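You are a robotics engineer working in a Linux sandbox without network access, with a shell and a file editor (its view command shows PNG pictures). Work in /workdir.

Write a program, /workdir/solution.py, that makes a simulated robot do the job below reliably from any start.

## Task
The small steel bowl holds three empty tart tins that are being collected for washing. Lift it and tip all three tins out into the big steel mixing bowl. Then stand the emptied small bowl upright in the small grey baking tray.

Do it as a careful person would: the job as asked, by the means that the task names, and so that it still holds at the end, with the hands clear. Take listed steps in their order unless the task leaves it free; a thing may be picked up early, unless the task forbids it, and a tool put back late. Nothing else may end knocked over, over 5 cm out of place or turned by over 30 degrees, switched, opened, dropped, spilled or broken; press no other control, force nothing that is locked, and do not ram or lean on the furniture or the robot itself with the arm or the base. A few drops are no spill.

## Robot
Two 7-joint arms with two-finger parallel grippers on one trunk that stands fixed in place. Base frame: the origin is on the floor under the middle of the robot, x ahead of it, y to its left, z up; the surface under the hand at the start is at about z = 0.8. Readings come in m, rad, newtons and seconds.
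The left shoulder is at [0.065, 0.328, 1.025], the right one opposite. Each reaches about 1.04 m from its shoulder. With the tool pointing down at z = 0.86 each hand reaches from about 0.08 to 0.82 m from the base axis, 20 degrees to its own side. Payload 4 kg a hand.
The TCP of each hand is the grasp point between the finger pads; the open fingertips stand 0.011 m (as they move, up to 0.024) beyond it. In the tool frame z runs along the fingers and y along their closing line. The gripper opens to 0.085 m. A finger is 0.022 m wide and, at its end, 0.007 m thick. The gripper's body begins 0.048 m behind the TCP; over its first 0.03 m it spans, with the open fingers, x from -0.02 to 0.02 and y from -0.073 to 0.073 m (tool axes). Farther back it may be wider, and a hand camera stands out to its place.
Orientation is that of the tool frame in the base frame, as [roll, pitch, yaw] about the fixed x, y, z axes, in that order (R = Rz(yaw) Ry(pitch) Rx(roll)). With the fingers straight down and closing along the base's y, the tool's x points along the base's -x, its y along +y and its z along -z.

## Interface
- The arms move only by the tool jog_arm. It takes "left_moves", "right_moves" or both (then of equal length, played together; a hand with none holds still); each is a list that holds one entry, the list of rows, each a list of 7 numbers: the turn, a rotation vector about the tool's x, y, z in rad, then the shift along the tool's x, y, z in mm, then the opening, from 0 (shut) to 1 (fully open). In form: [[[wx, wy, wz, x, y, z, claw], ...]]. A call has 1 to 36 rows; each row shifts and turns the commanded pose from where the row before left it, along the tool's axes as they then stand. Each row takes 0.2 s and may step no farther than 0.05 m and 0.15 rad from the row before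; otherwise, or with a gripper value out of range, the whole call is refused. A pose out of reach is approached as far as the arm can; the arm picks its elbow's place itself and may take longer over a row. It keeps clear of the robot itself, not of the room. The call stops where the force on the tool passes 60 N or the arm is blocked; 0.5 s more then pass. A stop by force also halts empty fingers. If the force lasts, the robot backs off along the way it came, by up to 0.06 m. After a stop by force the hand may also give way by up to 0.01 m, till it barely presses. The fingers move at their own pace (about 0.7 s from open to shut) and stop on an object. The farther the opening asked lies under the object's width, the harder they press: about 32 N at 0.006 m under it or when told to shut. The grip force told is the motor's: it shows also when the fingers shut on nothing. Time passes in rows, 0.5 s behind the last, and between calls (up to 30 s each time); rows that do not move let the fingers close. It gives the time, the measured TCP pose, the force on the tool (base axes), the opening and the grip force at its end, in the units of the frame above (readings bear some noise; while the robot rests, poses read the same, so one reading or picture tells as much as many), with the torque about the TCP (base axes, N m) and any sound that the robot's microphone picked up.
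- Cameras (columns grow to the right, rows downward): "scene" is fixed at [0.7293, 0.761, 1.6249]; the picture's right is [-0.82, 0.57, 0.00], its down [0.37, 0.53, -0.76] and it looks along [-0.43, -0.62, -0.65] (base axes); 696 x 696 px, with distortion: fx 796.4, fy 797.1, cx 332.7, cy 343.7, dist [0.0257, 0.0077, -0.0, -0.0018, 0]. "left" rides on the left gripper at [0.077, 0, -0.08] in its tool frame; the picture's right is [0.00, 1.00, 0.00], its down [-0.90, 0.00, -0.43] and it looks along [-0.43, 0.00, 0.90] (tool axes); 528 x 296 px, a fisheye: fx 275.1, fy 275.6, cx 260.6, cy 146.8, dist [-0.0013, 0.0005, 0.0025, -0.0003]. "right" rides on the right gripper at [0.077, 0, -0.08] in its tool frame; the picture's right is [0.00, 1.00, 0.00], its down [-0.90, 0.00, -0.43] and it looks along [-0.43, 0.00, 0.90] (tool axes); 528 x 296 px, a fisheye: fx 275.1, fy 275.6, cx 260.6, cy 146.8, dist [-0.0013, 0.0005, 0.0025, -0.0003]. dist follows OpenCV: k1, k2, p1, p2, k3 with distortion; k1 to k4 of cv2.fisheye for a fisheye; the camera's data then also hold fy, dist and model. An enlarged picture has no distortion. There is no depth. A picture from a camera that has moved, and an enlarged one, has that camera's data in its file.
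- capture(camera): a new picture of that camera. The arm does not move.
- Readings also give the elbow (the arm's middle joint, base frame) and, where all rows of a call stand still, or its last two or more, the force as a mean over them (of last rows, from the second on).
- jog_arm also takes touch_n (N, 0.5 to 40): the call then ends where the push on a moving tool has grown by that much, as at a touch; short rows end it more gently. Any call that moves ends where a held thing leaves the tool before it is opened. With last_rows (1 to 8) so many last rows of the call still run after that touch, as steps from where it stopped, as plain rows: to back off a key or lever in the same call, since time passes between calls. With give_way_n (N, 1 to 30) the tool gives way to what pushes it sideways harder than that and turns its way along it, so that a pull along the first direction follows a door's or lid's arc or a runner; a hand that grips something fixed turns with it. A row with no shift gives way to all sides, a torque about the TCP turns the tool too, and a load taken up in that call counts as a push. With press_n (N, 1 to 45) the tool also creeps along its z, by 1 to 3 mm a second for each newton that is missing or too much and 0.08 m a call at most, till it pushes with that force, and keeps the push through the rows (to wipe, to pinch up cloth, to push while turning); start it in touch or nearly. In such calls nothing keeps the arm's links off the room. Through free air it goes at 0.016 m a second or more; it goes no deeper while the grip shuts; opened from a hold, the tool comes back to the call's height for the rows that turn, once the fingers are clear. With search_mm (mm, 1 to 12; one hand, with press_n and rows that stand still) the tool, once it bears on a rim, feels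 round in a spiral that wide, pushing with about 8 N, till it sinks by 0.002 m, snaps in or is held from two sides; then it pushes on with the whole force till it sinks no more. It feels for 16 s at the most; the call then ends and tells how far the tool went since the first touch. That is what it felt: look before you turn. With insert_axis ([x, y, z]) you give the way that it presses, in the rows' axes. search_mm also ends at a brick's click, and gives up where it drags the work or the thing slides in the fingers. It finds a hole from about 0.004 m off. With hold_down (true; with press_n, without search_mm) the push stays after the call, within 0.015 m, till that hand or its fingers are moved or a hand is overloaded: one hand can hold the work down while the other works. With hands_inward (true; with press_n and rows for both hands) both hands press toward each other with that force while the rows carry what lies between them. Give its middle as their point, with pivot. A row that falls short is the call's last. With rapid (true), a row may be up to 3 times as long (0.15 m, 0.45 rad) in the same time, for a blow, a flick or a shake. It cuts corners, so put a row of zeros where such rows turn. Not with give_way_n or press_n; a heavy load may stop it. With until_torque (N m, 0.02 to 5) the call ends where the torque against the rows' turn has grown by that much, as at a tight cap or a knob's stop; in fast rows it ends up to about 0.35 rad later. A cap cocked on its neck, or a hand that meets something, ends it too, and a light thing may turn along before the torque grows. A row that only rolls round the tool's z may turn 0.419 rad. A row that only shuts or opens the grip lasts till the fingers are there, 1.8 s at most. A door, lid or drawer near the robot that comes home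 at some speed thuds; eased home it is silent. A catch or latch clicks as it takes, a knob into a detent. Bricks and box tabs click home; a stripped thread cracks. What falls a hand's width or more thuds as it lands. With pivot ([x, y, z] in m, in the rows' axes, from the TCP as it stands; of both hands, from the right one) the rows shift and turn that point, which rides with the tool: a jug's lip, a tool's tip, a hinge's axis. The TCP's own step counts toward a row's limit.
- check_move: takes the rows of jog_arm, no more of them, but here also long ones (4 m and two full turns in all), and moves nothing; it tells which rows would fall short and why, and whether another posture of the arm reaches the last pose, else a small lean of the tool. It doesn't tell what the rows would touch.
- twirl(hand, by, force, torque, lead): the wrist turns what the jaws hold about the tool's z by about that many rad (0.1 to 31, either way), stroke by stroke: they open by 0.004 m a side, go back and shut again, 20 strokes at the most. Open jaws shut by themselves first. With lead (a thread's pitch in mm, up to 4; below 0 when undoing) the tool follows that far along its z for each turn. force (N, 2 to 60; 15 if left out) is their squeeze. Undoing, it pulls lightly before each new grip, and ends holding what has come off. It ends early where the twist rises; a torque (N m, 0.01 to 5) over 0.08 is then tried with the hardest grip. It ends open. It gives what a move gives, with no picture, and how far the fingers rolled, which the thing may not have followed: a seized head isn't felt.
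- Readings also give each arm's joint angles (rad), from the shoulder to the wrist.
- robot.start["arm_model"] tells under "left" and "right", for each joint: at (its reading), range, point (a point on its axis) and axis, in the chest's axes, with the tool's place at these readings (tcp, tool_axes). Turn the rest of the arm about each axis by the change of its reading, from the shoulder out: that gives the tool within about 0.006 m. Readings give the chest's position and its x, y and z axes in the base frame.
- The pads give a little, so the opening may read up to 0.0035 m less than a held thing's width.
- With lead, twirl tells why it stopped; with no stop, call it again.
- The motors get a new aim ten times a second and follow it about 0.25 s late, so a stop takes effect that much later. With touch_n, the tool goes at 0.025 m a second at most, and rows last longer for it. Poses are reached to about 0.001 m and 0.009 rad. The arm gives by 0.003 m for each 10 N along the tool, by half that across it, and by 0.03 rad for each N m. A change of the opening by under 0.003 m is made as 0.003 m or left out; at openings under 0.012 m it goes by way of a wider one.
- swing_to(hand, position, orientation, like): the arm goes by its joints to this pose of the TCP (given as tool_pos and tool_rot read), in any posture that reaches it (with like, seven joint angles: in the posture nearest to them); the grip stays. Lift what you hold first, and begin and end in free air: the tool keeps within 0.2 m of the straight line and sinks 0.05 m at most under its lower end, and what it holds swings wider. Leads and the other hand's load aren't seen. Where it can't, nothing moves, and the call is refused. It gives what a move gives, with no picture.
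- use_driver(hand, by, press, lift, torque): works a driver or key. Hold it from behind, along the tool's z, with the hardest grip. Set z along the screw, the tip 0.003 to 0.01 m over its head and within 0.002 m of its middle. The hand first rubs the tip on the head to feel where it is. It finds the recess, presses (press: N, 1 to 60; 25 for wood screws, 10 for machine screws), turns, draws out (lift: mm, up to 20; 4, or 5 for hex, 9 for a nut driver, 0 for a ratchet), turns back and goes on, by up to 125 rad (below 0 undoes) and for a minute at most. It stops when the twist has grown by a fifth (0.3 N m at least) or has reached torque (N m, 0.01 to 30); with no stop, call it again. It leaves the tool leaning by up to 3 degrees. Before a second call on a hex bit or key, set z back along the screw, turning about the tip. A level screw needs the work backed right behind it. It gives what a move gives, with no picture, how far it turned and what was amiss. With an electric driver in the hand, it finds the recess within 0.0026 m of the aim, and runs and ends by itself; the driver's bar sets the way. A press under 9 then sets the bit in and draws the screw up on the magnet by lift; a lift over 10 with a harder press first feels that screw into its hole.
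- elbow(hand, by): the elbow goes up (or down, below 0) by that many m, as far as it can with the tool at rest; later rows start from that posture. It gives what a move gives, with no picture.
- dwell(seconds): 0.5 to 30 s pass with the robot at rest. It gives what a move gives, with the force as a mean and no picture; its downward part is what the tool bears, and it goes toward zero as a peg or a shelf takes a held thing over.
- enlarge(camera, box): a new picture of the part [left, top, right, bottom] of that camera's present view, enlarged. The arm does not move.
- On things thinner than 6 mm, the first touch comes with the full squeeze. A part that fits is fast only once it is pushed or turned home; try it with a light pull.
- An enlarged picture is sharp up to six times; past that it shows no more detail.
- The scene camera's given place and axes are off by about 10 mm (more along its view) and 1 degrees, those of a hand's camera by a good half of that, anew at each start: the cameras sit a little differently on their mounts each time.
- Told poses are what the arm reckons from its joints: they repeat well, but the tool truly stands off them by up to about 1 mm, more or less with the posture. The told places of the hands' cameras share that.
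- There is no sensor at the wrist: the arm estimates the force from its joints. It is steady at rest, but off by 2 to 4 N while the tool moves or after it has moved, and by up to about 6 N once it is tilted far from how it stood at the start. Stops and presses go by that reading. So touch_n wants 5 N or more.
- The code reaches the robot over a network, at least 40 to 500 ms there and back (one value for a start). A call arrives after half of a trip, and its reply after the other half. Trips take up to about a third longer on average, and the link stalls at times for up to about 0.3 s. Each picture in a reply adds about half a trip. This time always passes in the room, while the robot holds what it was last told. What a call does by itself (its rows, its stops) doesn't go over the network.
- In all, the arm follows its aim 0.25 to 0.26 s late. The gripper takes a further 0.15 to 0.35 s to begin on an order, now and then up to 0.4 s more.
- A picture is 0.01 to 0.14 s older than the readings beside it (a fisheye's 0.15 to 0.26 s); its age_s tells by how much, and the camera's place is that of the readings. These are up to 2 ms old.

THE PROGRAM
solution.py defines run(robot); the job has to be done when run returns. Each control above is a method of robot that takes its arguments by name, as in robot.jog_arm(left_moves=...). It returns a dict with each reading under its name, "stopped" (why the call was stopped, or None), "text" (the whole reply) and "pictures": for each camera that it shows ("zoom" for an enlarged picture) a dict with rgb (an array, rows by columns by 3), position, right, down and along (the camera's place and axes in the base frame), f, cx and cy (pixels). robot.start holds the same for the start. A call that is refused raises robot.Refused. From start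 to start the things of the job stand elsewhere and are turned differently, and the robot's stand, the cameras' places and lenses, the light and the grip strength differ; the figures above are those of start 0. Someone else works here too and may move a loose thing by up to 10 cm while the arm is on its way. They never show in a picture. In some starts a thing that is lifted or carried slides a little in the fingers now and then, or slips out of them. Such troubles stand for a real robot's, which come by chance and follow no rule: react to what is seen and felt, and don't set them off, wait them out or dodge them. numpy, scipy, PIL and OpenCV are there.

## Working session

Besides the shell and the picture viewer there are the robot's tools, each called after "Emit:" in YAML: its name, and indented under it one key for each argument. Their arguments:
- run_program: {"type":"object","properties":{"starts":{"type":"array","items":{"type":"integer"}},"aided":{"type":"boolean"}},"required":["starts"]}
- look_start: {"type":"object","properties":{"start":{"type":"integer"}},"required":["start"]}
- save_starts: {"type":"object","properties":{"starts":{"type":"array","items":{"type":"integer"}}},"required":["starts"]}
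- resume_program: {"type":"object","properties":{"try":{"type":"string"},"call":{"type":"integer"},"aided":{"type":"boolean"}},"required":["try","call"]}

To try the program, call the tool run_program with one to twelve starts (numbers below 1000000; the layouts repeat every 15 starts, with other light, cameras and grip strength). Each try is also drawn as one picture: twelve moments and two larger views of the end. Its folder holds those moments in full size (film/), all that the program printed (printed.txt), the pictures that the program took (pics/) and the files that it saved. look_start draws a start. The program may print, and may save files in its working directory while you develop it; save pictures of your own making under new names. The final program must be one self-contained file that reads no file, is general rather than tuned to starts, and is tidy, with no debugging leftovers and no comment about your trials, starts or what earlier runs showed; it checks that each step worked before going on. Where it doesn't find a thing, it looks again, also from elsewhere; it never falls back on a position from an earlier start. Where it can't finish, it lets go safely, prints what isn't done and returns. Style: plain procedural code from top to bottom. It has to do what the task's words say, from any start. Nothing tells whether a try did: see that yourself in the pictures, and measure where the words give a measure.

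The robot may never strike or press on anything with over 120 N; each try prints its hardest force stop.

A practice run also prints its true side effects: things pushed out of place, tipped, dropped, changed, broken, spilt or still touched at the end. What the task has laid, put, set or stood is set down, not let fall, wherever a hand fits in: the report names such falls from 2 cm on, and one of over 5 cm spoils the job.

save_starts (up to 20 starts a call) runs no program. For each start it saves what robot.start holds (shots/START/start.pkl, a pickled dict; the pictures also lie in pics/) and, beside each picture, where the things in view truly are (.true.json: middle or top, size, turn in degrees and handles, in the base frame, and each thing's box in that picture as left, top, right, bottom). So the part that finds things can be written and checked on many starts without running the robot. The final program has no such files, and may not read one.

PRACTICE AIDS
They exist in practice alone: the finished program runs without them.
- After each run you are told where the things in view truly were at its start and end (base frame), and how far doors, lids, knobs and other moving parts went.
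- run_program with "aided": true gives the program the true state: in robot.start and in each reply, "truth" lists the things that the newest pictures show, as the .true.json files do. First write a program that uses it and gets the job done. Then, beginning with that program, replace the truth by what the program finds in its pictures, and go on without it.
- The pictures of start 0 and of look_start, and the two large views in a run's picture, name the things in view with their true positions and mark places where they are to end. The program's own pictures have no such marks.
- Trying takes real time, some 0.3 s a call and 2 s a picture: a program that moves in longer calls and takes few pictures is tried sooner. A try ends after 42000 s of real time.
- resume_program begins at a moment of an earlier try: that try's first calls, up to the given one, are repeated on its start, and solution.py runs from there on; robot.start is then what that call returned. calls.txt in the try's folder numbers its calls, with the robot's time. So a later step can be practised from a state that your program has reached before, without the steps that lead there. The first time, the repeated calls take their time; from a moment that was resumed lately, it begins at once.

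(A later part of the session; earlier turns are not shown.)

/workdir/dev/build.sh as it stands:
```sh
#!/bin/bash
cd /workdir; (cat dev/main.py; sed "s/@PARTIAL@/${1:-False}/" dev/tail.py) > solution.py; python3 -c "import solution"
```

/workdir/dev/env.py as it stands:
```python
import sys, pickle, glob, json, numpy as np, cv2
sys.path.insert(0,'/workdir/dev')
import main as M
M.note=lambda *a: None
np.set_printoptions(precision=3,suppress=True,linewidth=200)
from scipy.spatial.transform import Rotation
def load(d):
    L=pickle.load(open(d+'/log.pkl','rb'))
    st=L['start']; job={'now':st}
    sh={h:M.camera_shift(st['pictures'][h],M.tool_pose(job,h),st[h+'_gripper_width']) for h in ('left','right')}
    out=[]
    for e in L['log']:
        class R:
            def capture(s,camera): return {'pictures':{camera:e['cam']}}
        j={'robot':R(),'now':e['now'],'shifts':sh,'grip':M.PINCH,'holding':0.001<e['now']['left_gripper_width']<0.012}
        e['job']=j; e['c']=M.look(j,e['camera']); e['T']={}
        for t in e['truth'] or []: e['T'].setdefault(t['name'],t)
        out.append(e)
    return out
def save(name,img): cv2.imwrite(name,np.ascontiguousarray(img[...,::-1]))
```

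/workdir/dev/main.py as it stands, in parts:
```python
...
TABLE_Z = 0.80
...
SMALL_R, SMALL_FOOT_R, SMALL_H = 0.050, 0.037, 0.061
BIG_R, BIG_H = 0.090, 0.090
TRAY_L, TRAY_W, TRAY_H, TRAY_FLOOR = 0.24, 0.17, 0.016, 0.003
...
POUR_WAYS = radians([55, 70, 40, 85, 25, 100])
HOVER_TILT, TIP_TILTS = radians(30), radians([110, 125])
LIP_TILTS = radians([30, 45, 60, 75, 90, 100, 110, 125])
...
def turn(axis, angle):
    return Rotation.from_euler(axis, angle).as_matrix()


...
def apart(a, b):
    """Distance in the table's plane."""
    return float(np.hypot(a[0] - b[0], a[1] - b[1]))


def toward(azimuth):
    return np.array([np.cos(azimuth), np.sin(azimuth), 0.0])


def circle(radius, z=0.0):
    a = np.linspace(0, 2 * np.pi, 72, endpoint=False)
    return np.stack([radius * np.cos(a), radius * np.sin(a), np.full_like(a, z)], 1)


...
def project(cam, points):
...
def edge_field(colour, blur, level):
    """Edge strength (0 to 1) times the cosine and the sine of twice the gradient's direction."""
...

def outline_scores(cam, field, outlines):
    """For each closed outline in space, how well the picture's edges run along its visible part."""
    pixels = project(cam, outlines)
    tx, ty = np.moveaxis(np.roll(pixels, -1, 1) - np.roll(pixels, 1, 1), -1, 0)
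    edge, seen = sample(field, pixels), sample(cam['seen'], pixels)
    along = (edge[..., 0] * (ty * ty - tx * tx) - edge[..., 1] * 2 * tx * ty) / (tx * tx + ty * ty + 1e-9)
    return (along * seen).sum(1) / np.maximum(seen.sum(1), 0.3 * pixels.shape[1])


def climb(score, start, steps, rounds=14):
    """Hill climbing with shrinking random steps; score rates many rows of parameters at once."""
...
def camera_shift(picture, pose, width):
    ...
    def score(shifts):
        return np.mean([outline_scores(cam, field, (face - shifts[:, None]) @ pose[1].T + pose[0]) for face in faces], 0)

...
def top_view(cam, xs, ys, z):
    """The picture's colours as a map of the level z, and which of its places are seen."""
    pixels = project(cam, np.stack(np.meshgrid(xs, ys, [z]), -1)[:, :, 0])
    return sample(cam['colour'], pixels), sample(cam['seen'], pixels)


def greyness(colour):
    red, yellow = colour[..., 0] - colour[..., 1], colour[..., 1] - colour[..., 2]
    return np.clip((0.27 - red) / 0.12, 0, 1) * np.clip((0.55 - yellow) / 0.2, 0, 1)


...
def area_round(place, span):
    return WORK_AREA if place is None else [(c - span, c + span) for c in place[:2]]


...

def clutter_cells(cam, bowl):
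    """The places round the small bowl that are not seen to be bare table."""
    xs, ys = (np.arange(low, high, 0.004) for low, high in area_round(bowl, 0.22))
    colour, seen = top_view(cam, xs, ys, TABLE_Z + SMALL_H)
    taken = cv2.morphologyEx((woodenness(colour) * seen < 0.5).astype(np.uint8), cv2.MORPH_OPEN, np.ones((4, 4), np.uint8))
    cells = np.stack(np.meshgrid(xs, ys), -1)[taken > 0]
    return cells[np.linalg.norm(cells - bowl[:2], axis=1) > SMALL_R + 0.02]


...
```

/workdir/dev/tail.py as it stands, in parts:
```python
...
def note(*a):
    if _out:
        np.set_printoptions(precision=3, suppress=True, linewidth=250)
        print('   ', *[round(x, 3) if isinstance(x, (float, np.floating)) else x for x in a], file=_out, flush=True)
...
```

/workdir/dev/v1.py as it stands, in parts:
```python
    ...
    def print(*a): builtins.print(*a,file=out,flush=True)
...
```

View /tmp/m.png

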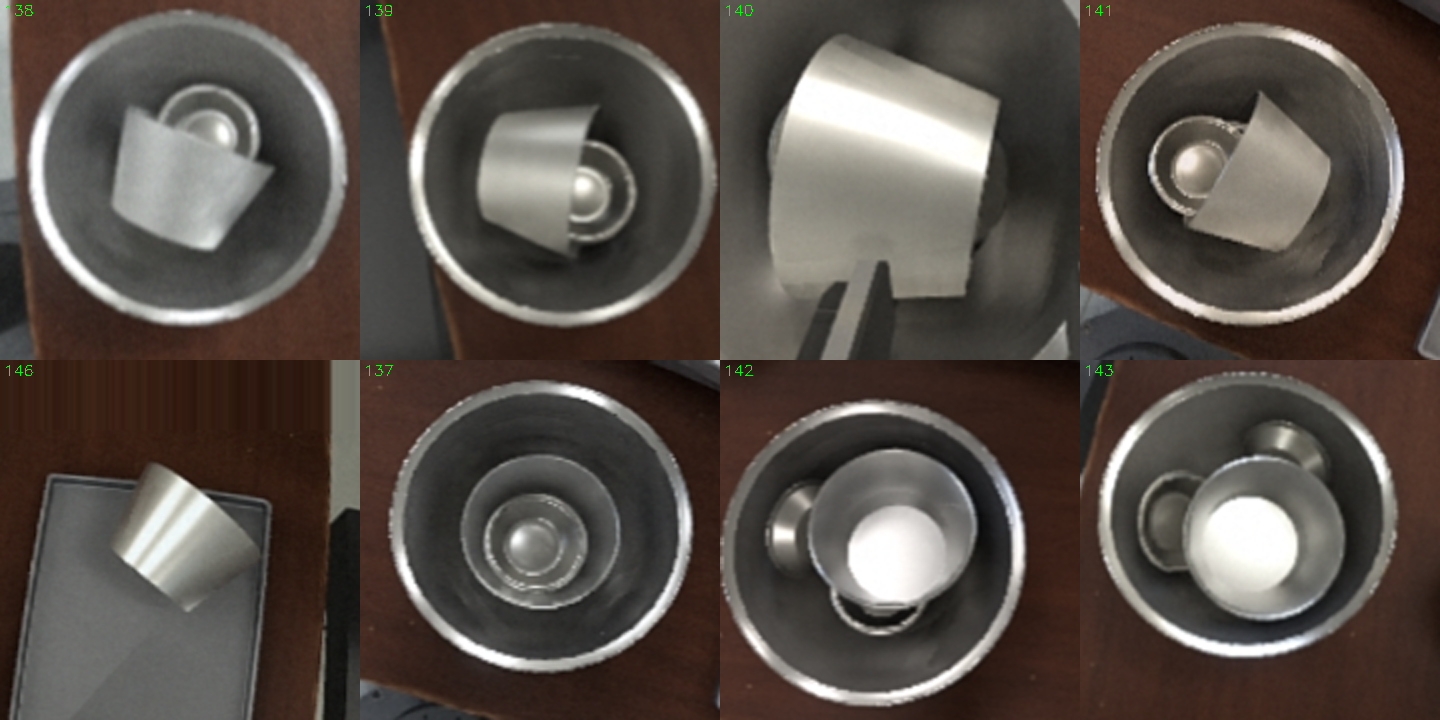

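```bash
cd /workdir && cp dev/main.py dev/main_v3.py && python3 - <<'E'
s=open('dev/main.py').read()
def rep(a,b):
    global s
    assert s.count(a)==1,a
    s=s.replace(a,b)
rep('''def clutter_cells(''','''def small_outlines(cam, stances):
    """For each stance, the rim of a small bowl that stands or leans, or the border of the visible wall of one that lies."""
    axes = Rotation.from_euler('ZY', stances[:, 3:]).as_matrix()
    x, y, z = np.einsum('nji,nj->in', axes, cam['position'] - stances[:, :3])[..., None]
    half = np.arccos(np.clip((SMALL_R + z * np.tan(FLARE)) / np.hypot(x, y), 0, 1))
    across, depth = (np.interp(np.arange(72), [0, 22, 38, 56, 72], ends) for ends in ([-1, 1, 1, -1, -1], [0, 0, 1, 1, 0]))
    angle, radius = np.arctan2(y, x) + np.arcsin(across * np.sin(half)), SMALL_R + depth * (SMALL_FOOT_R - SMALL_R)
    wall = np.stack(np.broadcast_arrays(radius * np.cos(angle), radius * np.sin(angle), -depth * SMALL_H), -1)
    points = np.where(stances[:, 4, None, None] > LYING_TILT, wall, circle(SMALL_R))
    return points @ axes.transpose(0, 2, 1) + stances[:, None, :3]


def rim_height(tilt):
    """Height of the middle of the small bowl's rim over its lowest point."""
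    return np.maximum(SMALL_H * np.cos(tilt) + SMALL_FOOT_R * abs(np.sin(tilt)), SMALL_R * abs(np.sin(tilt)))


def stance_scorer(cams, blur):
    """A function that rates stances of the small bowl by the edges in these pictures."""
    fields = [edge_field(cam['colour'], blur, 0.012) for cam in cams]

    def score(stances):
        afloat = np.maximum(abs(stances[:, 2] - rim_height(stances[:, 4]) - TABLE_Z - 0.01) - 0.012, 0)
        return np.mean([outline_scores(cam, field, small_outlines(cam, stances), 0.85) for cam, field in zip(cams, fields)], 0) - 20 * afloat

    return score


def fit_fallen(cams, guesses):
    """Score and stance of the small bowl, however it has fallen, improved from the best of the guesses."""
    rough, fine = stance_scorer(cams, 2.0), stance_scorer(cams, 0.8)
    guesses = [climb(rough, guess, [0.003, 0.003, 0.003, 0.12, 0.06], 8)[1] for guess in guesses]
    return max((climb(fine, guess, [0.0015, 0.0015, 0.002, 0.05, 0.04]) for guess in guesses), key=lambda fit: fit[0])


def find_fallen(cam, near, span):
    """Score and stance of the small bowl if it leans or lies on its side."""
    xs, ys = (np.arange(low, high, 0.006) for low, high in area_round(near, span))
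    colour, seen = top_view(cam, xs, ys, TABLE_Z + SMALL_R)
    places = np.stack(np.meshgrid(xs, ys), -1)[cv2.erode(greyness(colour) * seen, np.ones((7, 7))) > 0.5][:30000]
    if not len(places):
        return 0.0, None
    rough, guesses = stance_scorer([cam], 2.0), []
    for tilt, turns in ((0.0, 1), (radians(30), 12), (np.pi / 2 - FLARE, 24)):
        for way in np.arange(turns) * 2 * np.pi / turns:
            rim = [*(SMALL_H / 2 * np.sin(tilt) * toward(way)[:2]), TABLE_Z + 0.005 + rim_height(tilt), way, tilt]
            stances = np.pad(places, ((0, 0), (0, 3))) + rim
            scores = rough(stances)
            guesses.append((scores.max(), stances[scores.argmax()]))
    fit = fit_fallen([cam], [stance for _, stance in sorted(guesses, key=lambda guess: -guess[0])[:10]])
    note('fallen', *fit)
    return fit


def clutter_cells(''')
rep("def outline_scores(cam, field, outlines):","def outline_scores(cam, field, outlines, least_seen):")
rep("np.maximum(seen.sum(1), 0.3 * pixels.shape[1])","np.maximum(seen.sum(1), least_seen * pixels.shape[1])")
rep("@ pose[1].T + pose[0]) for face in faces], 0)","@ pose[1].T + pose[0], 0.3) for face in faces], 0)")
rep("BIG_R, BIG_H = 0.090, 0.090","FLARE = np.arctan2(SMALL_R - SMALL_FOOT_R, SMALL_H)\nBIG_R, BIG_H = 0.090, 0.090")
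rep("HOVER_TILT, TIP_TILTS","LYING_TILT = radians(55)\nHOVER_TILT, TIP_TILTS")
open('dev/main.py','w').write(s)
E
cat > dev/t_fall.py <<'E'
import sys,time; sys.path.insert(0,'dev')
from env import *
from multiprocessing import Pool
D=[]
for d in sorted(sum([glob.glob(a) for a in sys.argv[1:]],[])):
    E=load(d); tr=open(d+'/trace.txt').read().split('\n')
    n0=[int(l.split()[0]) for l in tr if ' dwell ' in l]
    if not n0: continue
    C=[e for e in E if e['camera']=='left' and e['n']>n0[0] and e['now']['left_gripper_width']>0.08 and e['now']['left_tool_pos'][2]>1.08][:5]
    for e in C: D.append((d[-3:],e['n'],e['c'],e['T'].get('small steel bowl')))
def one(a):
    d,n,cam,b=a; t=time.time()
    spot=cam['position']
    s,st=M.find_fallen(cam,spot,0.25)
    if st is None: return (d,n,'none'),None
    c=st[:3]-0.0305*(M.turn('z',st[3])@M.turn('y',st[4]))[:,2]
    im=cam['rgb'].copy(); cv2.polylines(im,[M.project(cam,M.small_outlines(cam,st[None]))[0].round().astype(np.int32)],True,(0,255,0))
    return (d,n,'%.2f'%s,'tilt %.0f'%np.degrees(st[4]),(((c-b['centre'])*1000).round(),b['tilt'],'off %.2f'%M.apart(spot,b['centre'])) if b else c,'%.1fs'%(time.time()-t)),im
with Pool(2) as P: R=P.map(one,D)
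for r,_ in R: print(*r)
pickle.dump(R,open('/tmp/fall.pkl','wb'))
E
python3 dev/t_fall.py 'runs/010_start13[789]' 'runs/010_start14[01236]'
```

```text
Traceback (most recent call last):
  File "<stdin>", line 65, in <module>
  File "<stdin>", line 4, in rep
AssertionError: HOVER_TILT, TIP_TILTS
multiprocessing.pool.RemoteTraceback: 
"""
Traceback (most recent call last):
  File "/workdir/dev/t_fall.py", line 14, in one
    s,st=M.find_fallen(cam,spot,0.25)
         ^^^^^^^^^^^^^
AttributeError: module 'main' has no attribute 'find_fallen'. Did you mean: 'find_small'?
"""

The above exception was the direct cause of the following exception:

Traceback (most recent call last):
  File "/workdir/dev/t_fall.py", line 19, in <module>
    with Pool(2) as P: R=P.map(one,D)
                         ~~~~~^^^^^^^
AttributeError: module 'main' has no attribute 'find_fallen'
```

```bash
cd /workdir && cat dev/main.py && cat dev/tail.py dev/build.sh dev/env.py
```

```text
"""Tip the tart tins from the small steel bowl into the mixing bowl, then stand the small bowl in the tray.

The left hand pinches the small bowl's wall at a slant, so that the hand stays above the mixing bowl
while it tips. The right hand stands aside and lends its camera. Things are found by matching their
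rims, whose sizes are known, in top views computed from the pictures.
"""
import cv2
import numpy as np
from numpy import radians
from scipy.spatial.transform import Rotation

# The things (m).
TABLE_Z = 0.80
WORK_AREA = ((0.10, 0.62), (-0.60, 0.65))
CLUTTER_H = 0.13
SMALL_R, SMALL_FOOT_R, SMALL_H = 0.050, 0.037, 0.061
BIG_R, BIG_H = 0.090, 0.090
TRAY_L, TRAY_W, TRAY_H, TRAY_FLOOR = 0.24, 0.17, 0.016, 0.003

# The robot (m, tool axes where it concerns the hand).
LEFT_SHOULDER = np.array([0.065, 0.328])
CAMERA_PLACE, CAMERA_LEAN = np.array([0.077, 0.0, -0.08]), radians(25.5)
PAD_HALF_WIDTH, PAD_THICKNESS, PAD_ENDS, SHUT_TIP = 0.011, 0.0065, (0.010, -0.025), 0.024
OPEN, ASTRIDE, SHUT = 1.0, 0.5, 0.0

# The grip and the pour.
SLANT, GRIP_DEPTH = radians(30), 0.018
LIP_ANGLE = radians(135)                    # round the rim from the fingers to where the tins leave
POUR_WAYS = radians([55, 70, 40, 85, 25, 100])
HOVER_TILT, TIP_TILTS = radians(30), radians([110, 125])
LIP_TILTS = radians([30, 45, 60, 75, 90, 100, 110, 125])
LIP_HEIGHTS = np.array([0.160, 0.130, 0.110, 0.095, 0.086, 0.094, 0.114, 0.160])
CARRY_Z = TABLE_Z + CLUTTER_H + SMALL_H

FOUND, GLIMPSED = 0.72, 0.5                 # match scores


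class Trouble(Exception):
    """The job cannot go on."""


class Dropped(Exception):
    """The small bowl is no longer in the hand."""


# ---------------------------------------------------------------- geometry

def turn(axis, angle):
    return Rotation.from_euler(axis, angle).as_matrix()


def angle_between(a, b):
    return Rotation.from_matrix(a.T @ b).magnitude()


def apart(a, b):
    """Distance in the table's plane."""
    return float(np.hypot(a[0] - b[0], a[1] - b[1]))


def toward(azimuth):
    return np.array([np.cos(azimuth), np.sin(azimuth), 0.0])


def circle(radius, z=0.0):
    a = np.linspace(0, 2 * np.pi, 72, endpoint=False)
    return np.stack([radius * np.cos(a), radius * np.sin(a), np.full_like(a, z)], 1)


def block(xs, ys, zs):
    return np.array([[x, y, z] for x in xs for y in ys for z in zs], float)


def wall_pinch():
    """The tool's pose in the bowl's frame (origin in the middle of the rim, x toward the fingers)."""
    flare = np.arctan2(SMALL_R - SMALL_FOOT_R, SMALL_H)
    up, along = np.array([np.sin(flare), 0, np.cos(flare)]), np.array([0.0, 1.0, 0.0])
    z = along * np.sin(SLANT) - up * np.cos(SLANT)
    x = along * np.cos(SLANT) + up * np.sin(SLANT)
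    lead = (GRIP_DEPTH + PAD_HALF_WIDTH * np.sin(SLANT)) * np.tan(SLANT) / 2
    tip = np.array([SMALL_R - 0.0015, 0, 0]) - up * GRIP_DEPTH + along * lead
    return tip - SHUT_TIP * z, np.stack([x, np.cross(z, x), z], 1)


HAND_CORNERS = np.vstack([block((-0.013, 0.013), (-0.05, 0.05), (-0.025,)), block((-0.02, 0.02), (-0.068, 0.068), (-0.05, -0.08)),
                          block((-0.04,), (0,), (-0.06,)), block((-0.056,), (-0.02, 0.02), (-0.08, -0.12))])
PINCH = wall_pinch()
WAY_FROM_HEADING = LIP_ANGLE - np.arctan2(PINCH[1][1, 2], PINCH[1][0, 2])


def tool_for(stance, grip):
    """The tool's pose for a stance of the bowl: x, y, z of its rim's middle, the way its lip faces, its tilt."""
    axes = turn('z', stance[3]) @ turn('y', stance[4]) @ turn('z', -LIP_ANGLE)
    return stance[:3] + axes @ grip[0], axes @ grip[1]


def pour_stance(big, way, tilt):
    """The stance with the lip over the middle of the mixing bowl, as low as the hand allows."""
    lip = np.array([big[0], big[1], TABLE_Z + np.interp(tilt, LIP_TILTS, LIP_HEIGHTS)])
    return np.r_[lip - turn('z', way) @ turn('y', tilt) @ [SMALL_R, 0, 0], way, tilt]


def easy_heading(place):
    """Where the left fingers best point: back at the shoulder when near it, away from it when far."""
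    reach = np.asarray(place[:2]) - LEFT_SHOULDER
    return np.arctan2(reach[1], reach[0]) + radians(np.interp(np.linalg.norm(reach), [0.15, 0.37, 0.62], [125, 120, -20]))


def view_pose(eye, target, heading):
    """The tool's pose that puts its camera at eye, looking at target, with the picture's top toward heading."""
    along = np.subtract(target, eye) / np.linalg.norm(np.subtract(target, eye))
    right = np.cross(along, toward(heading))
    right /= np.linalg.norm(right)
    axes = np.stack([np.cross(right, along), right, along], 1) @ turn('y', CAMERA_LEAN)
    return eye - axes @ CAMERA_PLACE, axes


# ---------------------------------------------------------------- pictures

def project(cam, points):
    d = points - cam['position']
    x, y, z = d @ cam['right'], d @ cam['down'], d @ cam['along']
    k = cam.get('dist', np.zeros(5))
    if cam.get('model') == 'fisheye':
        r = np.hypot(x, y) + 1e-12
        a = np.arctan2(r, z)
        s = a * np.polyval([k[3], k[2], k[1], k[0], 1], a * a) / r
        u, v = x * s, y * s
    else:
        x, y = x / np.maximum(z, 1e-3), y / np.maximum(z, 1e-3)
        r2 = x * x + y * y
        s = np.polyval([k[4], k[1], k[0], 1], r2)
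        u = x * s + 2 * k[2] * x * y + k[3] * (r2 + 2 * x * x)
        v = y * s + k[2] * (r2 + 2 * y * y) + 2 * k[3] * x * y
    pixels = np.stack([cam['cx'] + cam['f'] * u, cam['cy'] + cam.get('fy', cam['f']) * v], -1)
    return np.clip(pixels, -3000, 3000).astype(np.float32)


def sample(image, pixels):
    return cv2.remap(image, pixels, None, cv2.INTER_LINEAR, borderMode=cv2.BORDER_CONSTANT)


def covered(cam, solids):
    """The part of the picture that these convex solids cover."""
    mask = np.zeros(cam['rgb'].shape[:2], np.uint8)
    for points in solids:
        cv2.fillConvexPoly(mask, cv2.convexHull(project(cam, points).round().astype(np.int32)), 1)
    return mask


def without(cam, solids):
    """The picture with what these solids hide marked as unseen."""
    hidden = cv2.dilate(covered(cam, solids), np.ones((11, 11), np.uint8))
    return dict(cam, seen=cam['seen'] * (1 - hidden))


def prepared(picture):
    """The picture with its logarithmic colours, in which shade and exposure drop out of differences."""
    seen = np.zeros(picture['rgb'].shape[:2], np.float32)
    seen[4:-4, 4:-4] = 1
    return dict(picture, seen=seen, colour=np.log(cv2.GaussianBlur(picture['rgb'].astype(np.float32), (0, 0), 0.7) + 12))


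def edge_field(colour, blur, level):
    """Edge strength (0 to 1) times the cosine and the sine of twice the gradient's direction."""
    smooth = cv2.GaussianBlur(colour, (0, 0), blur)
    gx, gy = cv2.Sobel(smooth, -1, 1, 0) / 8, cv2.Sobel(smooth, -1, 0, 1) / 8
    parts = np.dstack([(gx * gx - gy * gy).mean(2), (2 * gx * gy).mean(2), (gx * gx + gy * gy).mean(2)])
    parts = cv2.GaussianBlur(parts, (0, 0), blur)
    return parts[..., :2] / (parts[..., 2:] + level ** 2)


def outline_scores(cam, field, outlines):
    """For each closed outline in space, how well the picture's edges run along its visible part."""
    pixels = project(cam, outlines)
    tx, ty = np.moveaxis(np.roll(pixels, -1, 1) - np.roll(pixels, 1, 1), -1, 0)
    edge, seen = sample(field, pixels), sample(cam['seen'], pixels)
    along = (edge[..., 0] * (ty * ty - tx * tx) - edge[..., 1] * 2 * tx * ty) / (tx * tx + ty * ty + 1e-9)
    return (along * seen).sum(1) / np.maximum(seen.sum(1), 0.3 * pixels.shape[1])


def climb(score, start, steps, rounds=14):
    """Hill climbing with shrinking random steps; score rates many rows of parameters at once."""
    random = np.random.default_rng(0)
    best = np.array(start, float)
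    for scale in np.geomspace(1, 0.1, rounds):
        tries = best + scale * np.asarray(steps) * random.normal(size=(120, len(best)))
        tries[0] = best
        values = score(tries)
        best = tries[values.argmax()]
    return values.max(), best


def finger_solids(pose, width):
    tip = SHUT_TIP - (SHUT_TIP - PAD_ENDS[0]) * (width / 0.085) ** 2
    solids = []
    for side in (1, -1):
        y = side * width / 2
        solids.append(block((-PAD_HALF_WIDTH, PAD_HALF_WIDTH), (y, y + side * 0.013), (tip, -0.03)))
        solids.append(np.vstack([block((-0.015, 0.015), (y, y + side * 0.018), (tip - 0.04,)),
                                 block((-0.02, 0.02), (y, y + side * 0.06), (-0.06,))]))
    return [s @ pose[1].T + pose[0] for s in solids]


def camera_shift(picture, pose, width):
    """How far a hand's camera sits from its told place (tool axes), from where it sees the open pads."""
    cam = prepared(picture)
    faces = []
    for side in (1, -1):
        x, y = PAD_HALF_WIDTH, side * width / 2
        for other in ((x, y + side * PAD_THICKNESS), (-x, y)):
            corners = np.array([(x, y, PAD_ENDS[0]), (*other, PAD_ENDS[0]), (*other, PAD_ENDS[1]), (x, y, PAD_ENDS[1])])
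            sides = zip(corners, np.roll(corners, -1, 0), (5, 14, 5, 14))
            faces.append(np.vstack([np.linspace(a, b, n, endpoint=False) for a, b, n in sides]))
    field = edge_field(cam['colour'], 0.7, 0.035)

    def score(shifts):
        return np.mean([outline_scores(cam, field, (face - shifts[:, None]) @ pose[1].T + pose[0]) for face in faces], 0)

    grid = block(*[np.arange(-0.018, 0.0181, 0.0015)] * 3)
    quality, shift = max((climb(score, grid[i], [0.001] * 3) for i in np.argsort(-score(grid))[:4]), key=lambda fit: fit[0])
    note('shift', quality, shift)
    return shift if quality > GLIMPSED else np.zeros(3)


def top_view(cam, xs, ys, z):
    """The picture's colours as a map of the level z, and which of its places are seen."""
    pixels = project(cam, np.stack(np.meshgrid(xs, ys, [z]), -1)[:, :, 0])
    return sample(cam['colour'], pixels), sample(cam['seen'], pixels)


def greyness(colour):
    red, yellow = colour[..., 0] - colour[..., 1], colour[..., 1] - colour[..., 2]
    return np.clip((0.27 - red) / 0.12, 0, 1) * np.clip((0.55 - yellow) / 0.2, 0, 1)


def woodenness(colour):
    red, yellow = colour[..., 0] - colour[..., 1], colour[..., 1] - colour[..., 2]
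    return np.clip((red - 0.15) / 0.12, 0, 1) * np.clip((0.7 - yellow) / 0.2, 0, 1)


def match(edges, grey, seen, distance, cell, least_seen):
    """Score of a shape at each place of a top view: edges along it and grey inside.

    The shape is given as the distance from its outline, negative inside."""
    def total(layer, kernel):
        return cv2.filter2D(layer * seen, -1, kernel.astype(np.float32), borderType=cv2.BORDER_CONSTANT)

    def visible(kernel):
        return np.maximum(total(1, kernel), least_seen * kernel.sum())

    ny, nx = np.gradient(distance, cell)
    line, inside = np.exp(-(distance / cell) ** 2), distance < -0.004
    sharp = total(edges[..., 0], line * (nx * nx - ny * ny)) + total(edges[..., 1], line * 2 * nx * ny)
    return sharp / visible(line) * (total(grey, inside) / visible(inside)) ** 2


def best_match(cam, area, levels, cell, size, shape, least_seen, yaws=(0.0,)):
    """The best score of a shape within the area, with its x, y, z and yaw."""
    n = int(size / cell) + 4
    xs, ys = (np.arange(low - n * cell, high + n * cell, cell) for low, high in area)
    kx, ky = np.meshgrid(*[np.arange(-n, n + 1) * cell] * 2)
    best = (-1.0, None)
    for z in levels:
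        colour, seen = top_view(cam, xs, ys, z)
        edges, grey = edge_field(colour, 0.6, 0.012), greyness(colour)
        for yaw in yaws:
            distance = shape(kx * np.cos(yaw) + ky * np.sin(yaw), ky * np.cos(yaw) - kx * np.sin(yaw))
            scores = match(edges, grey, seen, distance, cell, least_seen)[n:-n, n:-n]
            row, column = np.unravel_index(scores.argmax(), scores.shape)
            if scores[row, column] > best[0]:
                best = (float(scores[row, column]), np.array([xs[n + column], ys[n + row], z, yaw]))
    return best


def area_round(place, span):
    return WORK_AREA if place is None else [(c - span, c + span) for c in place[:2]]


def find_rim(cam, near, span, radius, height, least_seen):
    """Score and middle of an upright bowl's rim."""
    def ring(x, y):
        return np.hypot(x, y) - radius

    z = TABLE_Z + height
    _, rough = best_match(cam, area_round(near, span), z + np.array([-0.006, 0, 0.006]), radius / 28, radius, ring, least_seen)
    score, place = best_match(cam, area_round(rough, 0.012), z + np.arange(-0.008, 0.0081, 0.002), radius / 40, radius, ring, least_seen)
    note('rim', radius, score, place[:3])
    return score, np.array([place[0], place[1], z])


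def find_small(cam, near=None, span=0.15, least_seen=0.85):
    return find_rim(cam, near, span, SMALL_R, SMALL_H, least_seen)


def find_big(cam, near=None, span=0.15):
    return find_rim(cam, near, span, BIG_R, BIG_H, 0.35)


def find_tray(cam, near=None, span=0.15):
    """Score and x, y, z, yaw of the small tray."""
    def frame(x, y):
        return np.maximum(abs(x) - TRAY_L / 2, abs(y) - TRAY_W / 2)

    fit = best_match(cam, area_round(near, span), [TABLE_Z + TRAY_H], 0.004, np.hypot(TRAY_L, TRAY_W) / 2, frame, 0.7,
                     radians(np.arange(0, 180, 3)))
    note('tray', *fit)
    return fit


def clutter_cells(cam, bowl):
    """The places round the small bowl that are not seen to be bare table."""
    xs, ys = (np.arange(low, high, 0.004) for low, high in area_round(bowl, 0.22))
    colour, seen = top_view(cam, xs, ys, TABLE_Z + SMALL_H)
    taken = cv2.morphologyEx((woodenness(colour) * seen < 0.5).astype(np.uint8), cv2.MORPH_OPEN, np.ones((4, 4), np.uint8))
    cells = np.stack(np.meshgrid(xs, ys), -1)[taken > 0]
    return cells[np.linalg.norm(cells - bowl[:2], axis=1) > SMALL_R + 0.02]


def shows_tins(cam, outline):
    """Whether the thin ridges that the tins' rims make lie within an outline; a bare bowl is smooth."""
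    inside = covered(cam, [outline]) * cam['seen'] > 0
    light = cv2.GaussianBlur(cam['colour'].mean(2), (0, 0), 0.8)
    disc = cv2.getStructuringElement(cv2.MORPH_ELLIPSE, (7, 7))
    ridges = cv2.morphologyEx(light, cv2.MORPH_CLOSE, disc) - cv2.morphologyEx(light, cv2.MORPH_OPEN, disc)
    note('ridges', (ridges[inside] > 0.1).mean())
    return (ridges[inside] > 0.1).mean() > 0.028


# ---------------------------------------------------------------- moving and looking

def tool_pose(job, hand='left'):
    now = job['now']
    return np.array(now[hand + '_tool_pos']), Rotation.from_euler('xyz', now[hand + '_tool_rot']).as_matrix()


def bowl_pose(job):
    """Middle of the rim and axes of the held bowl."""
    position, axes = tool_pose(job)
    axes = axes @ job['grip'][1].T
    return position - axes @ job['grip'][0], axes


def look(job, camera):
    """A new picture, with a hand camera's place corrected and its own fingers masked."""
    cam = prepared(job['robot'].capture(camera=camera)['pictures'][camera])
    if camera == 'scene':
        return cam
    pose = tool_pose(job, camera)
    cam['position'] = cam['position'] + pose[1] @ job['shifts'][camera]
< truncated lines 352-456 >
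...32)]]:
        cam = look_down_at(job, spot)
        if cam is None:
            continue
        score, place = find(cam, spot, 0.25)
        if score > FOUND:
            return place, cam
    return None, None


# ---------------------------------------------------------------- the steps

def get_ready(job):
    """Puts the right hand aside, looking at the table, and finds the mixing bowl and the tray."""
    for y, x in ((-0.62, 0.40), (-0.58, 0.46), (-0.66, 0.34)):
        if swing(job, 'right', view_pose(np.array([x, y, TABLE_Z + 0.48]), [x - 0.04, y + 0.24, TABLE_Z], 0.0),
                 [-0.9, 0.3, 0.3, 1.5, -0.5, 1.5, 0.9]):
            break
    else:
        raise Trouble('the right hand could not be put aside')
    for key, find, cameras in (('mixing bowl', find_big, ('scene', 'right', 'left')), ('tray', find_tray, ('right', 'scene', 'left'))):
        job[key] = locate(job, find, None, cameras)
        if job[key] is None:
            job[key], _ = search_from_above(job, find, [])
        if job[key] is None:
            raise Trouble(f'the {key} was not found')


def approach_poses(stance):
    """The pose to look from and the pose with the fingers astride the wall."""
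    position, axes = tool_for(stance, PINCH)
    return (position - 0.07 * axes[:, 2], axes), (position, axes)


def choose_grasp(job, bowl, cam, failed):
    """The bowl's stance for a grasp that the arm reaches and that keeps the hand's low parts off other things."""
    cells = clutter_cells(cam, bowl)
    options = []
    for change in radians(np.arange(-60, 91, 10)):
        stance = np.r_[bowl, easy_heading(bowl) + change + WAY_FROM_HEADING, 0]
        position, axes = tool_for(stance, PINCH)
        points = np.vstack([HAND_CORNERS, HAND_CORNERS - [0, 0, 0.025]]) @ axes.T + position
        low = points[points[:, 2] < TABLE_Z + CLUTTER_H, :2]
        room = np.linalg.norm(low[:, None] - cells, axis=2).min(initial=0.025)
        repeats = sum(apart(stance, old) < 0.02 and abs(stance[3] - old[3]) < radians(25) for old in failed)
        options.append((abs(change) - 60 * room + repeats, stance))
        note('option', np.degrees(change), room)
    for _, stance in sorted(options, key=lambda option: option[0]):
        if reachable(job, [*approach_poses(stance), tool_for(np.r_[bowl[:2], CARRY_Z, stance[3:]], PINCH)]):
            note('chosen', np.degrees(stance[3] - easy_heading(bowl) - WAY_FROM_HEADING))
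            return stance
    raise Trouble('the small bowl is out of reach')


def grasp(job, stance):
    """Closes in on the bowl, watching that it stays where it was; True if its wall is then in the fingers."""
    job['claw'] = ASTRIDE
    for _ in range(4):
        if not move(job, approach_poses(stance)[:1]):
            return False
        score, bowl = find_small(look(job, 'left'), stance, 0.04, 0.6)
        if score < FOUND or apart(bowl, stance) > 0.03:
            return False
        settled = apart(bowl, stance) < 0.008
        stance[:3] = bowl
        if settled:
            break
    if move(job, approach_poses(stance), step=0.01, touch_n=10):
        score, bowl = find_small(look(job, 'left'), stance, 0.02, 0.6)
        if score > GLIMPSED and apart(bowl, stance) < 0.008:
            set_claw(job, SHUT)
            if 0.002 < job['now']['left_gripper_width'] < 0.012:
                return True
            set_claw(job, ASTRIDE)
    move(job, approach_poses(stance)[:1], step=0.015)
    return False


def pick_up(job):
    """Finds the small bowl, grips its wall and lifts it."""
    failed = []
    for _ in range(6):
        rise(job)
        fits = sorted((find_small(look(job, camera), least_seen=0.6) for camera in ('scene', 'right')), key=lambda fit: -fit[0])
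        guesses = [place for score, place in fits if score > GLIMPSED]
        bowl, cam = search_from_above(job, find_small, guesses)
        if bowl is None:
            raise Trouble('the small bowl was not found standing upright')
        stance = choose_grasp(job, bowl, cam, failed)
        if grasp(job, stance):
            job.update(holding=True, grip=PINCH, stance=stance, home=stance.copy())
            carry(job, [np.r_[stance[:2], CARRY_Z, stance[3:]]], step=0.02)
            return
        failed.append(stance)
    raise Trouble('the small bowl could not be gripped')


def stances_to(start, goal):
    """Stances from start to goal, tilted only in the half nearer to the tilted end."""
    shares = np.linspace(0, 1, 2 + int(max(apart(start, goal) / 0.08, abs(goal[3] - start[3]) / 0.4)))[1:]
    stances = start + shares[:, None] * (goal - start)
    late = np.clip(2 * shares - (1 if goal[4] > start[4] else 0), 0, 1)
    stances[:, 4] = start[4] + late * (goal[4] - start[4])
    return list(stances)


def poses_for(job, stances):
    return [tool_for(stance, job['grip']) for stance in stances]


def carry(job, stances, **options):
    """Takes the held bowl through the stances."""
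    if not move(job, poses_for(job, stances), **options):
        raise Trouble('the arm was stopped while it carried the small bowl')
    job['stance'] = stances[-1]


def still_there(job, key, find, cameras):
    """Looks for the mixing bowl or the tray again while holding the bowl; False if it stands elsewhere than was thought."""
    thought = job[key]
    for lift in (0.0, 0.08, 0.08):
        if lift:
            carry(job, [job['stance'] + [0, 0, lift, 0, 0]])
        place = locate(job, find, thought, cameras)
        if place is not None:
            job[key] = place
            return apart(place, thought) < 0.012 and not lift
    raise Trouble(f'the {key} is no longer seen')


def pour_stances(big, way, first, last):
    return [pour_stance(big, way, tilt) for tilt in np.linspace(first, last, 1 + round(abs(last - first) / radians(5)))]


def hover_over_mixing_bowl(job):
    """Brings the bowl over the mixing bowl, facing a way in which the arm can tip it."""
    for _ in range(5):
        big = job['mixing bowl']
        for way in POUR_WAYS:
            there = stances_to(job['stance'], pour_stance(big, way, HOVER_TILT))
            if reachable(job, poses_for(job, there + pour_stances(big, way, HOVER_TILT, TIP_TILTS[0])[::2])):
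                break
        else:
            raise Trouble('the arm cannot tip the bowl over the mixing bowl')
        carry(job, there)
        if still_there(job, 'mixing bowl', find_big, ('left', 'scene', 'right')):
            return
    raise Trouble('the place of the mixing bowl stays uncertain')


def tip_out(job):
    """Tips the bowl over the mixing bowl, and again more steeply if tins stay in it."""
    for last in TIP_TILTS:
        hover_over_mixing_bowl(job)
        stances = pour_stances(job['mixing bowl'], job['stance'][3], HOVER_TILT, last)
        if last > TIP_TILTS[0] and not reachable(job, poses_for(job, stances)):
            return
        carry(job, stances)
        jog(job, [[0, 0, 0, 0, 0, 0, SHUT]] * 2)
        carry(job, stances[::-1][:-1:2] + stances[:1])
        middle, axes = bowl_pose(job)
        job['emptied'] = not shows_tins(look(job, 'left'), circle(SMALL_R - 0.014, -0.008) @ axes.T + middle)
        if job['emptied']:
            return


def set_down(job, down):
    """Lowers the upright bowl till it bears on what is under it, lets go and withdraws."""
    carry(job, [down + [0, 0, 0.05, 0, 0]], step=0.02)
    for _ in range(4):
        height = tool_pose(job)[0][2]
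        if move(job, poses_for(job, [down - [0, 0, 0.005, 0, 0]]), step=0.004, touch_n=6):
            break
        if height - tool_pose(job)[0][2] < 0.004 or bowl_pose(job)[0][2] < down[2] + 0.008:
            break
    job['holding'] = False
    set_claw(job, ASTRIDE)
    position, axes = tool_pose(job)
    move(job, [(position - 0.07 * axes[:, 2], axes)], step=0.015)
    job['claw'] = OPEN
    rise(job)


def put_back(job):
    """Stands the bowl where it was picked up."""
    home = job['home']
    carry(job, [np.r_[job['stance'][:2], CARRY_Z + 0.02, job['stance'][3:]]])
    carry(job, stances_to(job['stance'], np.r_[home[:2], CARRY_Z, home[3:]]))
    set_down(job, home)


def stand_in_tray(job):
    """Stands the bowl in the middle of the tray."""
    for _ in range(5):
        tray = job['tray']
        for change in radians([0, -20, 20, -40, 40]):
            above = np.r_[tray[:2], CARRY_Z, easy_heading(tray) + change + WAY_FROM_HEADING, 0]
            down = np.r_[tray[:2], TABLE_Z + TRAY_FLOOR + SMALL_H, above[3:]]
            there = stances_to(job['stance'], above)
            if reachable(job, poses_for(job, there + [down])):
                break
        else:
            raise Trouble('the tray is out of reach')
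        carry(job, there)
        if still_there(job, 'tray', find_tray, ('right', 'left', 'scene')):
            set_down(job, np.r_[job['tray'][:2], down[2:]])
            return
    raise Trouble('the place of the tray stays uncertain')


def stands_in_tray(job):
    """Whether the bowl is seen upright and wholly on the tray's floor."""
    score, bowl = find_small(look(job, 'left'), job['tray'])
    if score < FOUND:
        bowl, _ = search_from_above(job, find_small, [job['tray']])
    tray = locate(job, find_tray, job['tray'], ('left', 'right', 'scene'))
    if bowl is None or tray is None:
        return False
    job['tray'] = tray
    along, across, _ = turn('z', -tray[3]) @ (bowl - tray[:3])
    note('in tray', along, across)
    return abs(along) < TRAY_L / 2 - SMALL_R and abs(across) < TRAY_W / 2 - SMALL_R


def do_job(job):
    get_ready(job)
    for _ in range(5):
        try:
            pick_up(job)
            if not job['emptied']:
                tip_out(job)
            if job['emptied']:
                stand_in_tray(job)
                if stands_in_tray(job):
                    return
            else:
                put_back(job)
        except Dropped:
            print('The small bowl slipped out of the fingers; it is picked up again.')
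            job['now'] = job['robot'].dwell(seconds=2)
    raise Trouble('it did not work in five attempts')


def run(robot):
    job = {'robot': robot, 'now': robot.start, 'claw': OPEN, 'holding': False, 'emptied': False}
    job['shifts'] = {hand: camera_shift(robot.start['pictures'][hand], tool_pose(job, hand), robot.start[hand + '_gripper_width'])
                     for hand in ('left', 'right')}
    try:
        do_job(job)
        print('Done: the tins are tipped into the mixing bowl and the small bowl stands in the tray.')
    except (Trouble, robot.Refused) as trouble:
        print('Not done:', '' if job['emptied'] else 'tipping out the tins and', f'standing the small bowl in the tray ({trouble}).')
        if job['holding']:
            put_back(job)


# ======== dev logging
import pickle as _pickle, traceback as _tb
INJECT = @PARTIAL@   # layout -> held row at which the fingers open
_out = None
def note(*a):
    if _out:
        np.set_printoptions(precision=3, suppress=True, linewidth=250)
        print('   ', *[round(x, 3) if isinstance(x, (float, np.floating)) else x for x in a], file=_out, flush=True)
def _pick(robot):
    if not INJECT: return None
    import json
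    b = [t['centre'] for t in robot.start['truth'] if t['name'] == 'small steel bowl'][0]
    P = [(.3,.489),(.297,.277),(.338,.241),(.362,.314),(.199,.411),(.418,.3),(.357,.439),(.279,.363),(.238,.43),(.265,.26),(.358,.469),(.324,.31),(.296,.386),(.246,.442),(.25,.432)]
    return INJECT.get(int(np.argmin([apart(b, p) for p in P])))
class _Proxy:
    def __init__(s, robot):
        s.r = robot; s.start = robot.start; s.Refused = robot.Refused; s.n = 0; s.log = []; s.now = robot.start; s.held = 0; s.at = _pick(robot)
    def __getattr__(s, name):
        def f(**k):
            s.n += 1
            if name == 'jog_arm' and s.at is not None and 0.001 < s.now['left_gripper_width'] < 0.012 and k['left_moves'][0][0][6] == 0:
                rows = k['left_moves'][0]
                if s.held + len(rows) > s.at:
                    i = s.at - s.held; s.at = None
                    rows = rows[:i + 1]; rows[-1] = rows[-1][:6] + [0.25]
                    q = s.r.jog_arm(left_moves=[rows + [[0] * 6 + [0.25]] * 2]); k = dict(left_moves=[[[0] * 7] * 3])
                    print('INJECTED at', q['left_tool_pos'], file=_out)
                s.held += len(rows)
            r = getattr(s.r, name)(**k)
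            tr = [(t['name'][:7], t.get('centre', t.get('top')), t.get('tilt')) for t in r.get('truth', []) if 'bowl' in t['name'] or 'tart tin' in t['name'] or ('tray' in t['name'] and 'top' in t)]
            if 't' in r:
                s.now = r
                h = k.get('hand', 'left')
                print(s.n, name, len(k['left_moves'][0]) if 'left_moves' in k else h, 't', r['t'], 'p', r[h+'_tool_pos'], 'q', r[h+'_joint angles'], 'ez', r[h+'_elbow'][2], 'w', r['left_gripper_width'], r['left_gripper_force'], 'F', r['left_wrist_force'], 'STOP '+str(r['stopped'])[:110] if r['stopped'] else '', [t for t in tr if t[0]=='small s'] or '', file=_out)
                for l in r['text'].split('\n'):
                    if not l.startswith(('left_', 'right_', 'chest', 't:', 'left joints', 'right joints', 'stopped in', 'stops so')): print('    >>', l[:200], file=_out)
            elif 'pictures' in r and r['pictures']:
                c = k['camera']; print(s.n, name, c, tr, file=_out)
                s.log.append(dict(n=s.n, camera=c, cam=list(r['pictures'].values())[0], now={a: b for a, b in s.now.items() if a not in ('pictures', 'text')}, truth=r.get('truth')))
            _out.flush()
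            return r
        return f
_run = run
def run(robot):
    global _out
    _out = open('trace.txt', 'w')
    p = _Proxy(robot)
    try:
        _run(p)
    except Exception:
        _tb.print_exc(file=_out); raise
    finally:
        _pickle.dump(dict(start=robot.start, log=p.log), open('log.pkl', 'wb')); _out.flush()
#!/bin/bash
cd /workdir; (cat dev/main.py; sed "s/@PARTIAL@/${1:-False}/" dev/tail.py) > solution.py; python3 -c "import solution"
import sys, pickle, glob, json, numpy as np, cv2
sys.path.insert(0,'/workdir/dev')
import main as M
M.note=lambda *a: None
np.set_printoptions(precision=3,suppress=True,linewidth=200)
from scipy.spatial.transform import Rotation
def load(d):
    L=pickle.load(open(d+'/log.pkl','rb'))
    st=L['start']; job={'now':st}
    sh={h:M.camera_shift(st['pictures'][h],M.tool_pose(job,h),st[h+'_gripper_width']) for h in ('left','right')}
    out=[]
    for e in L['log']:
        class R:
            def capture(s,camera): return {'pictures':{camera:e['cam']}}
        j={'robot':R(),'now':e['now'],'shifts':sh,'grip':M.PINCH,'holding':0.001<e['now']['left_gripper_width']<0.012}
        e['job']=j; e['c']=M.look(j,e['camera']); e['T']={}
        for t in e['truth'] or []: e['T'].setdefault(t['name'],t)
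        out.append(e)
    return out
def save(name,img): cv2.imwrite(name,np.ascontiguousarray(img[...,::-1]))
```

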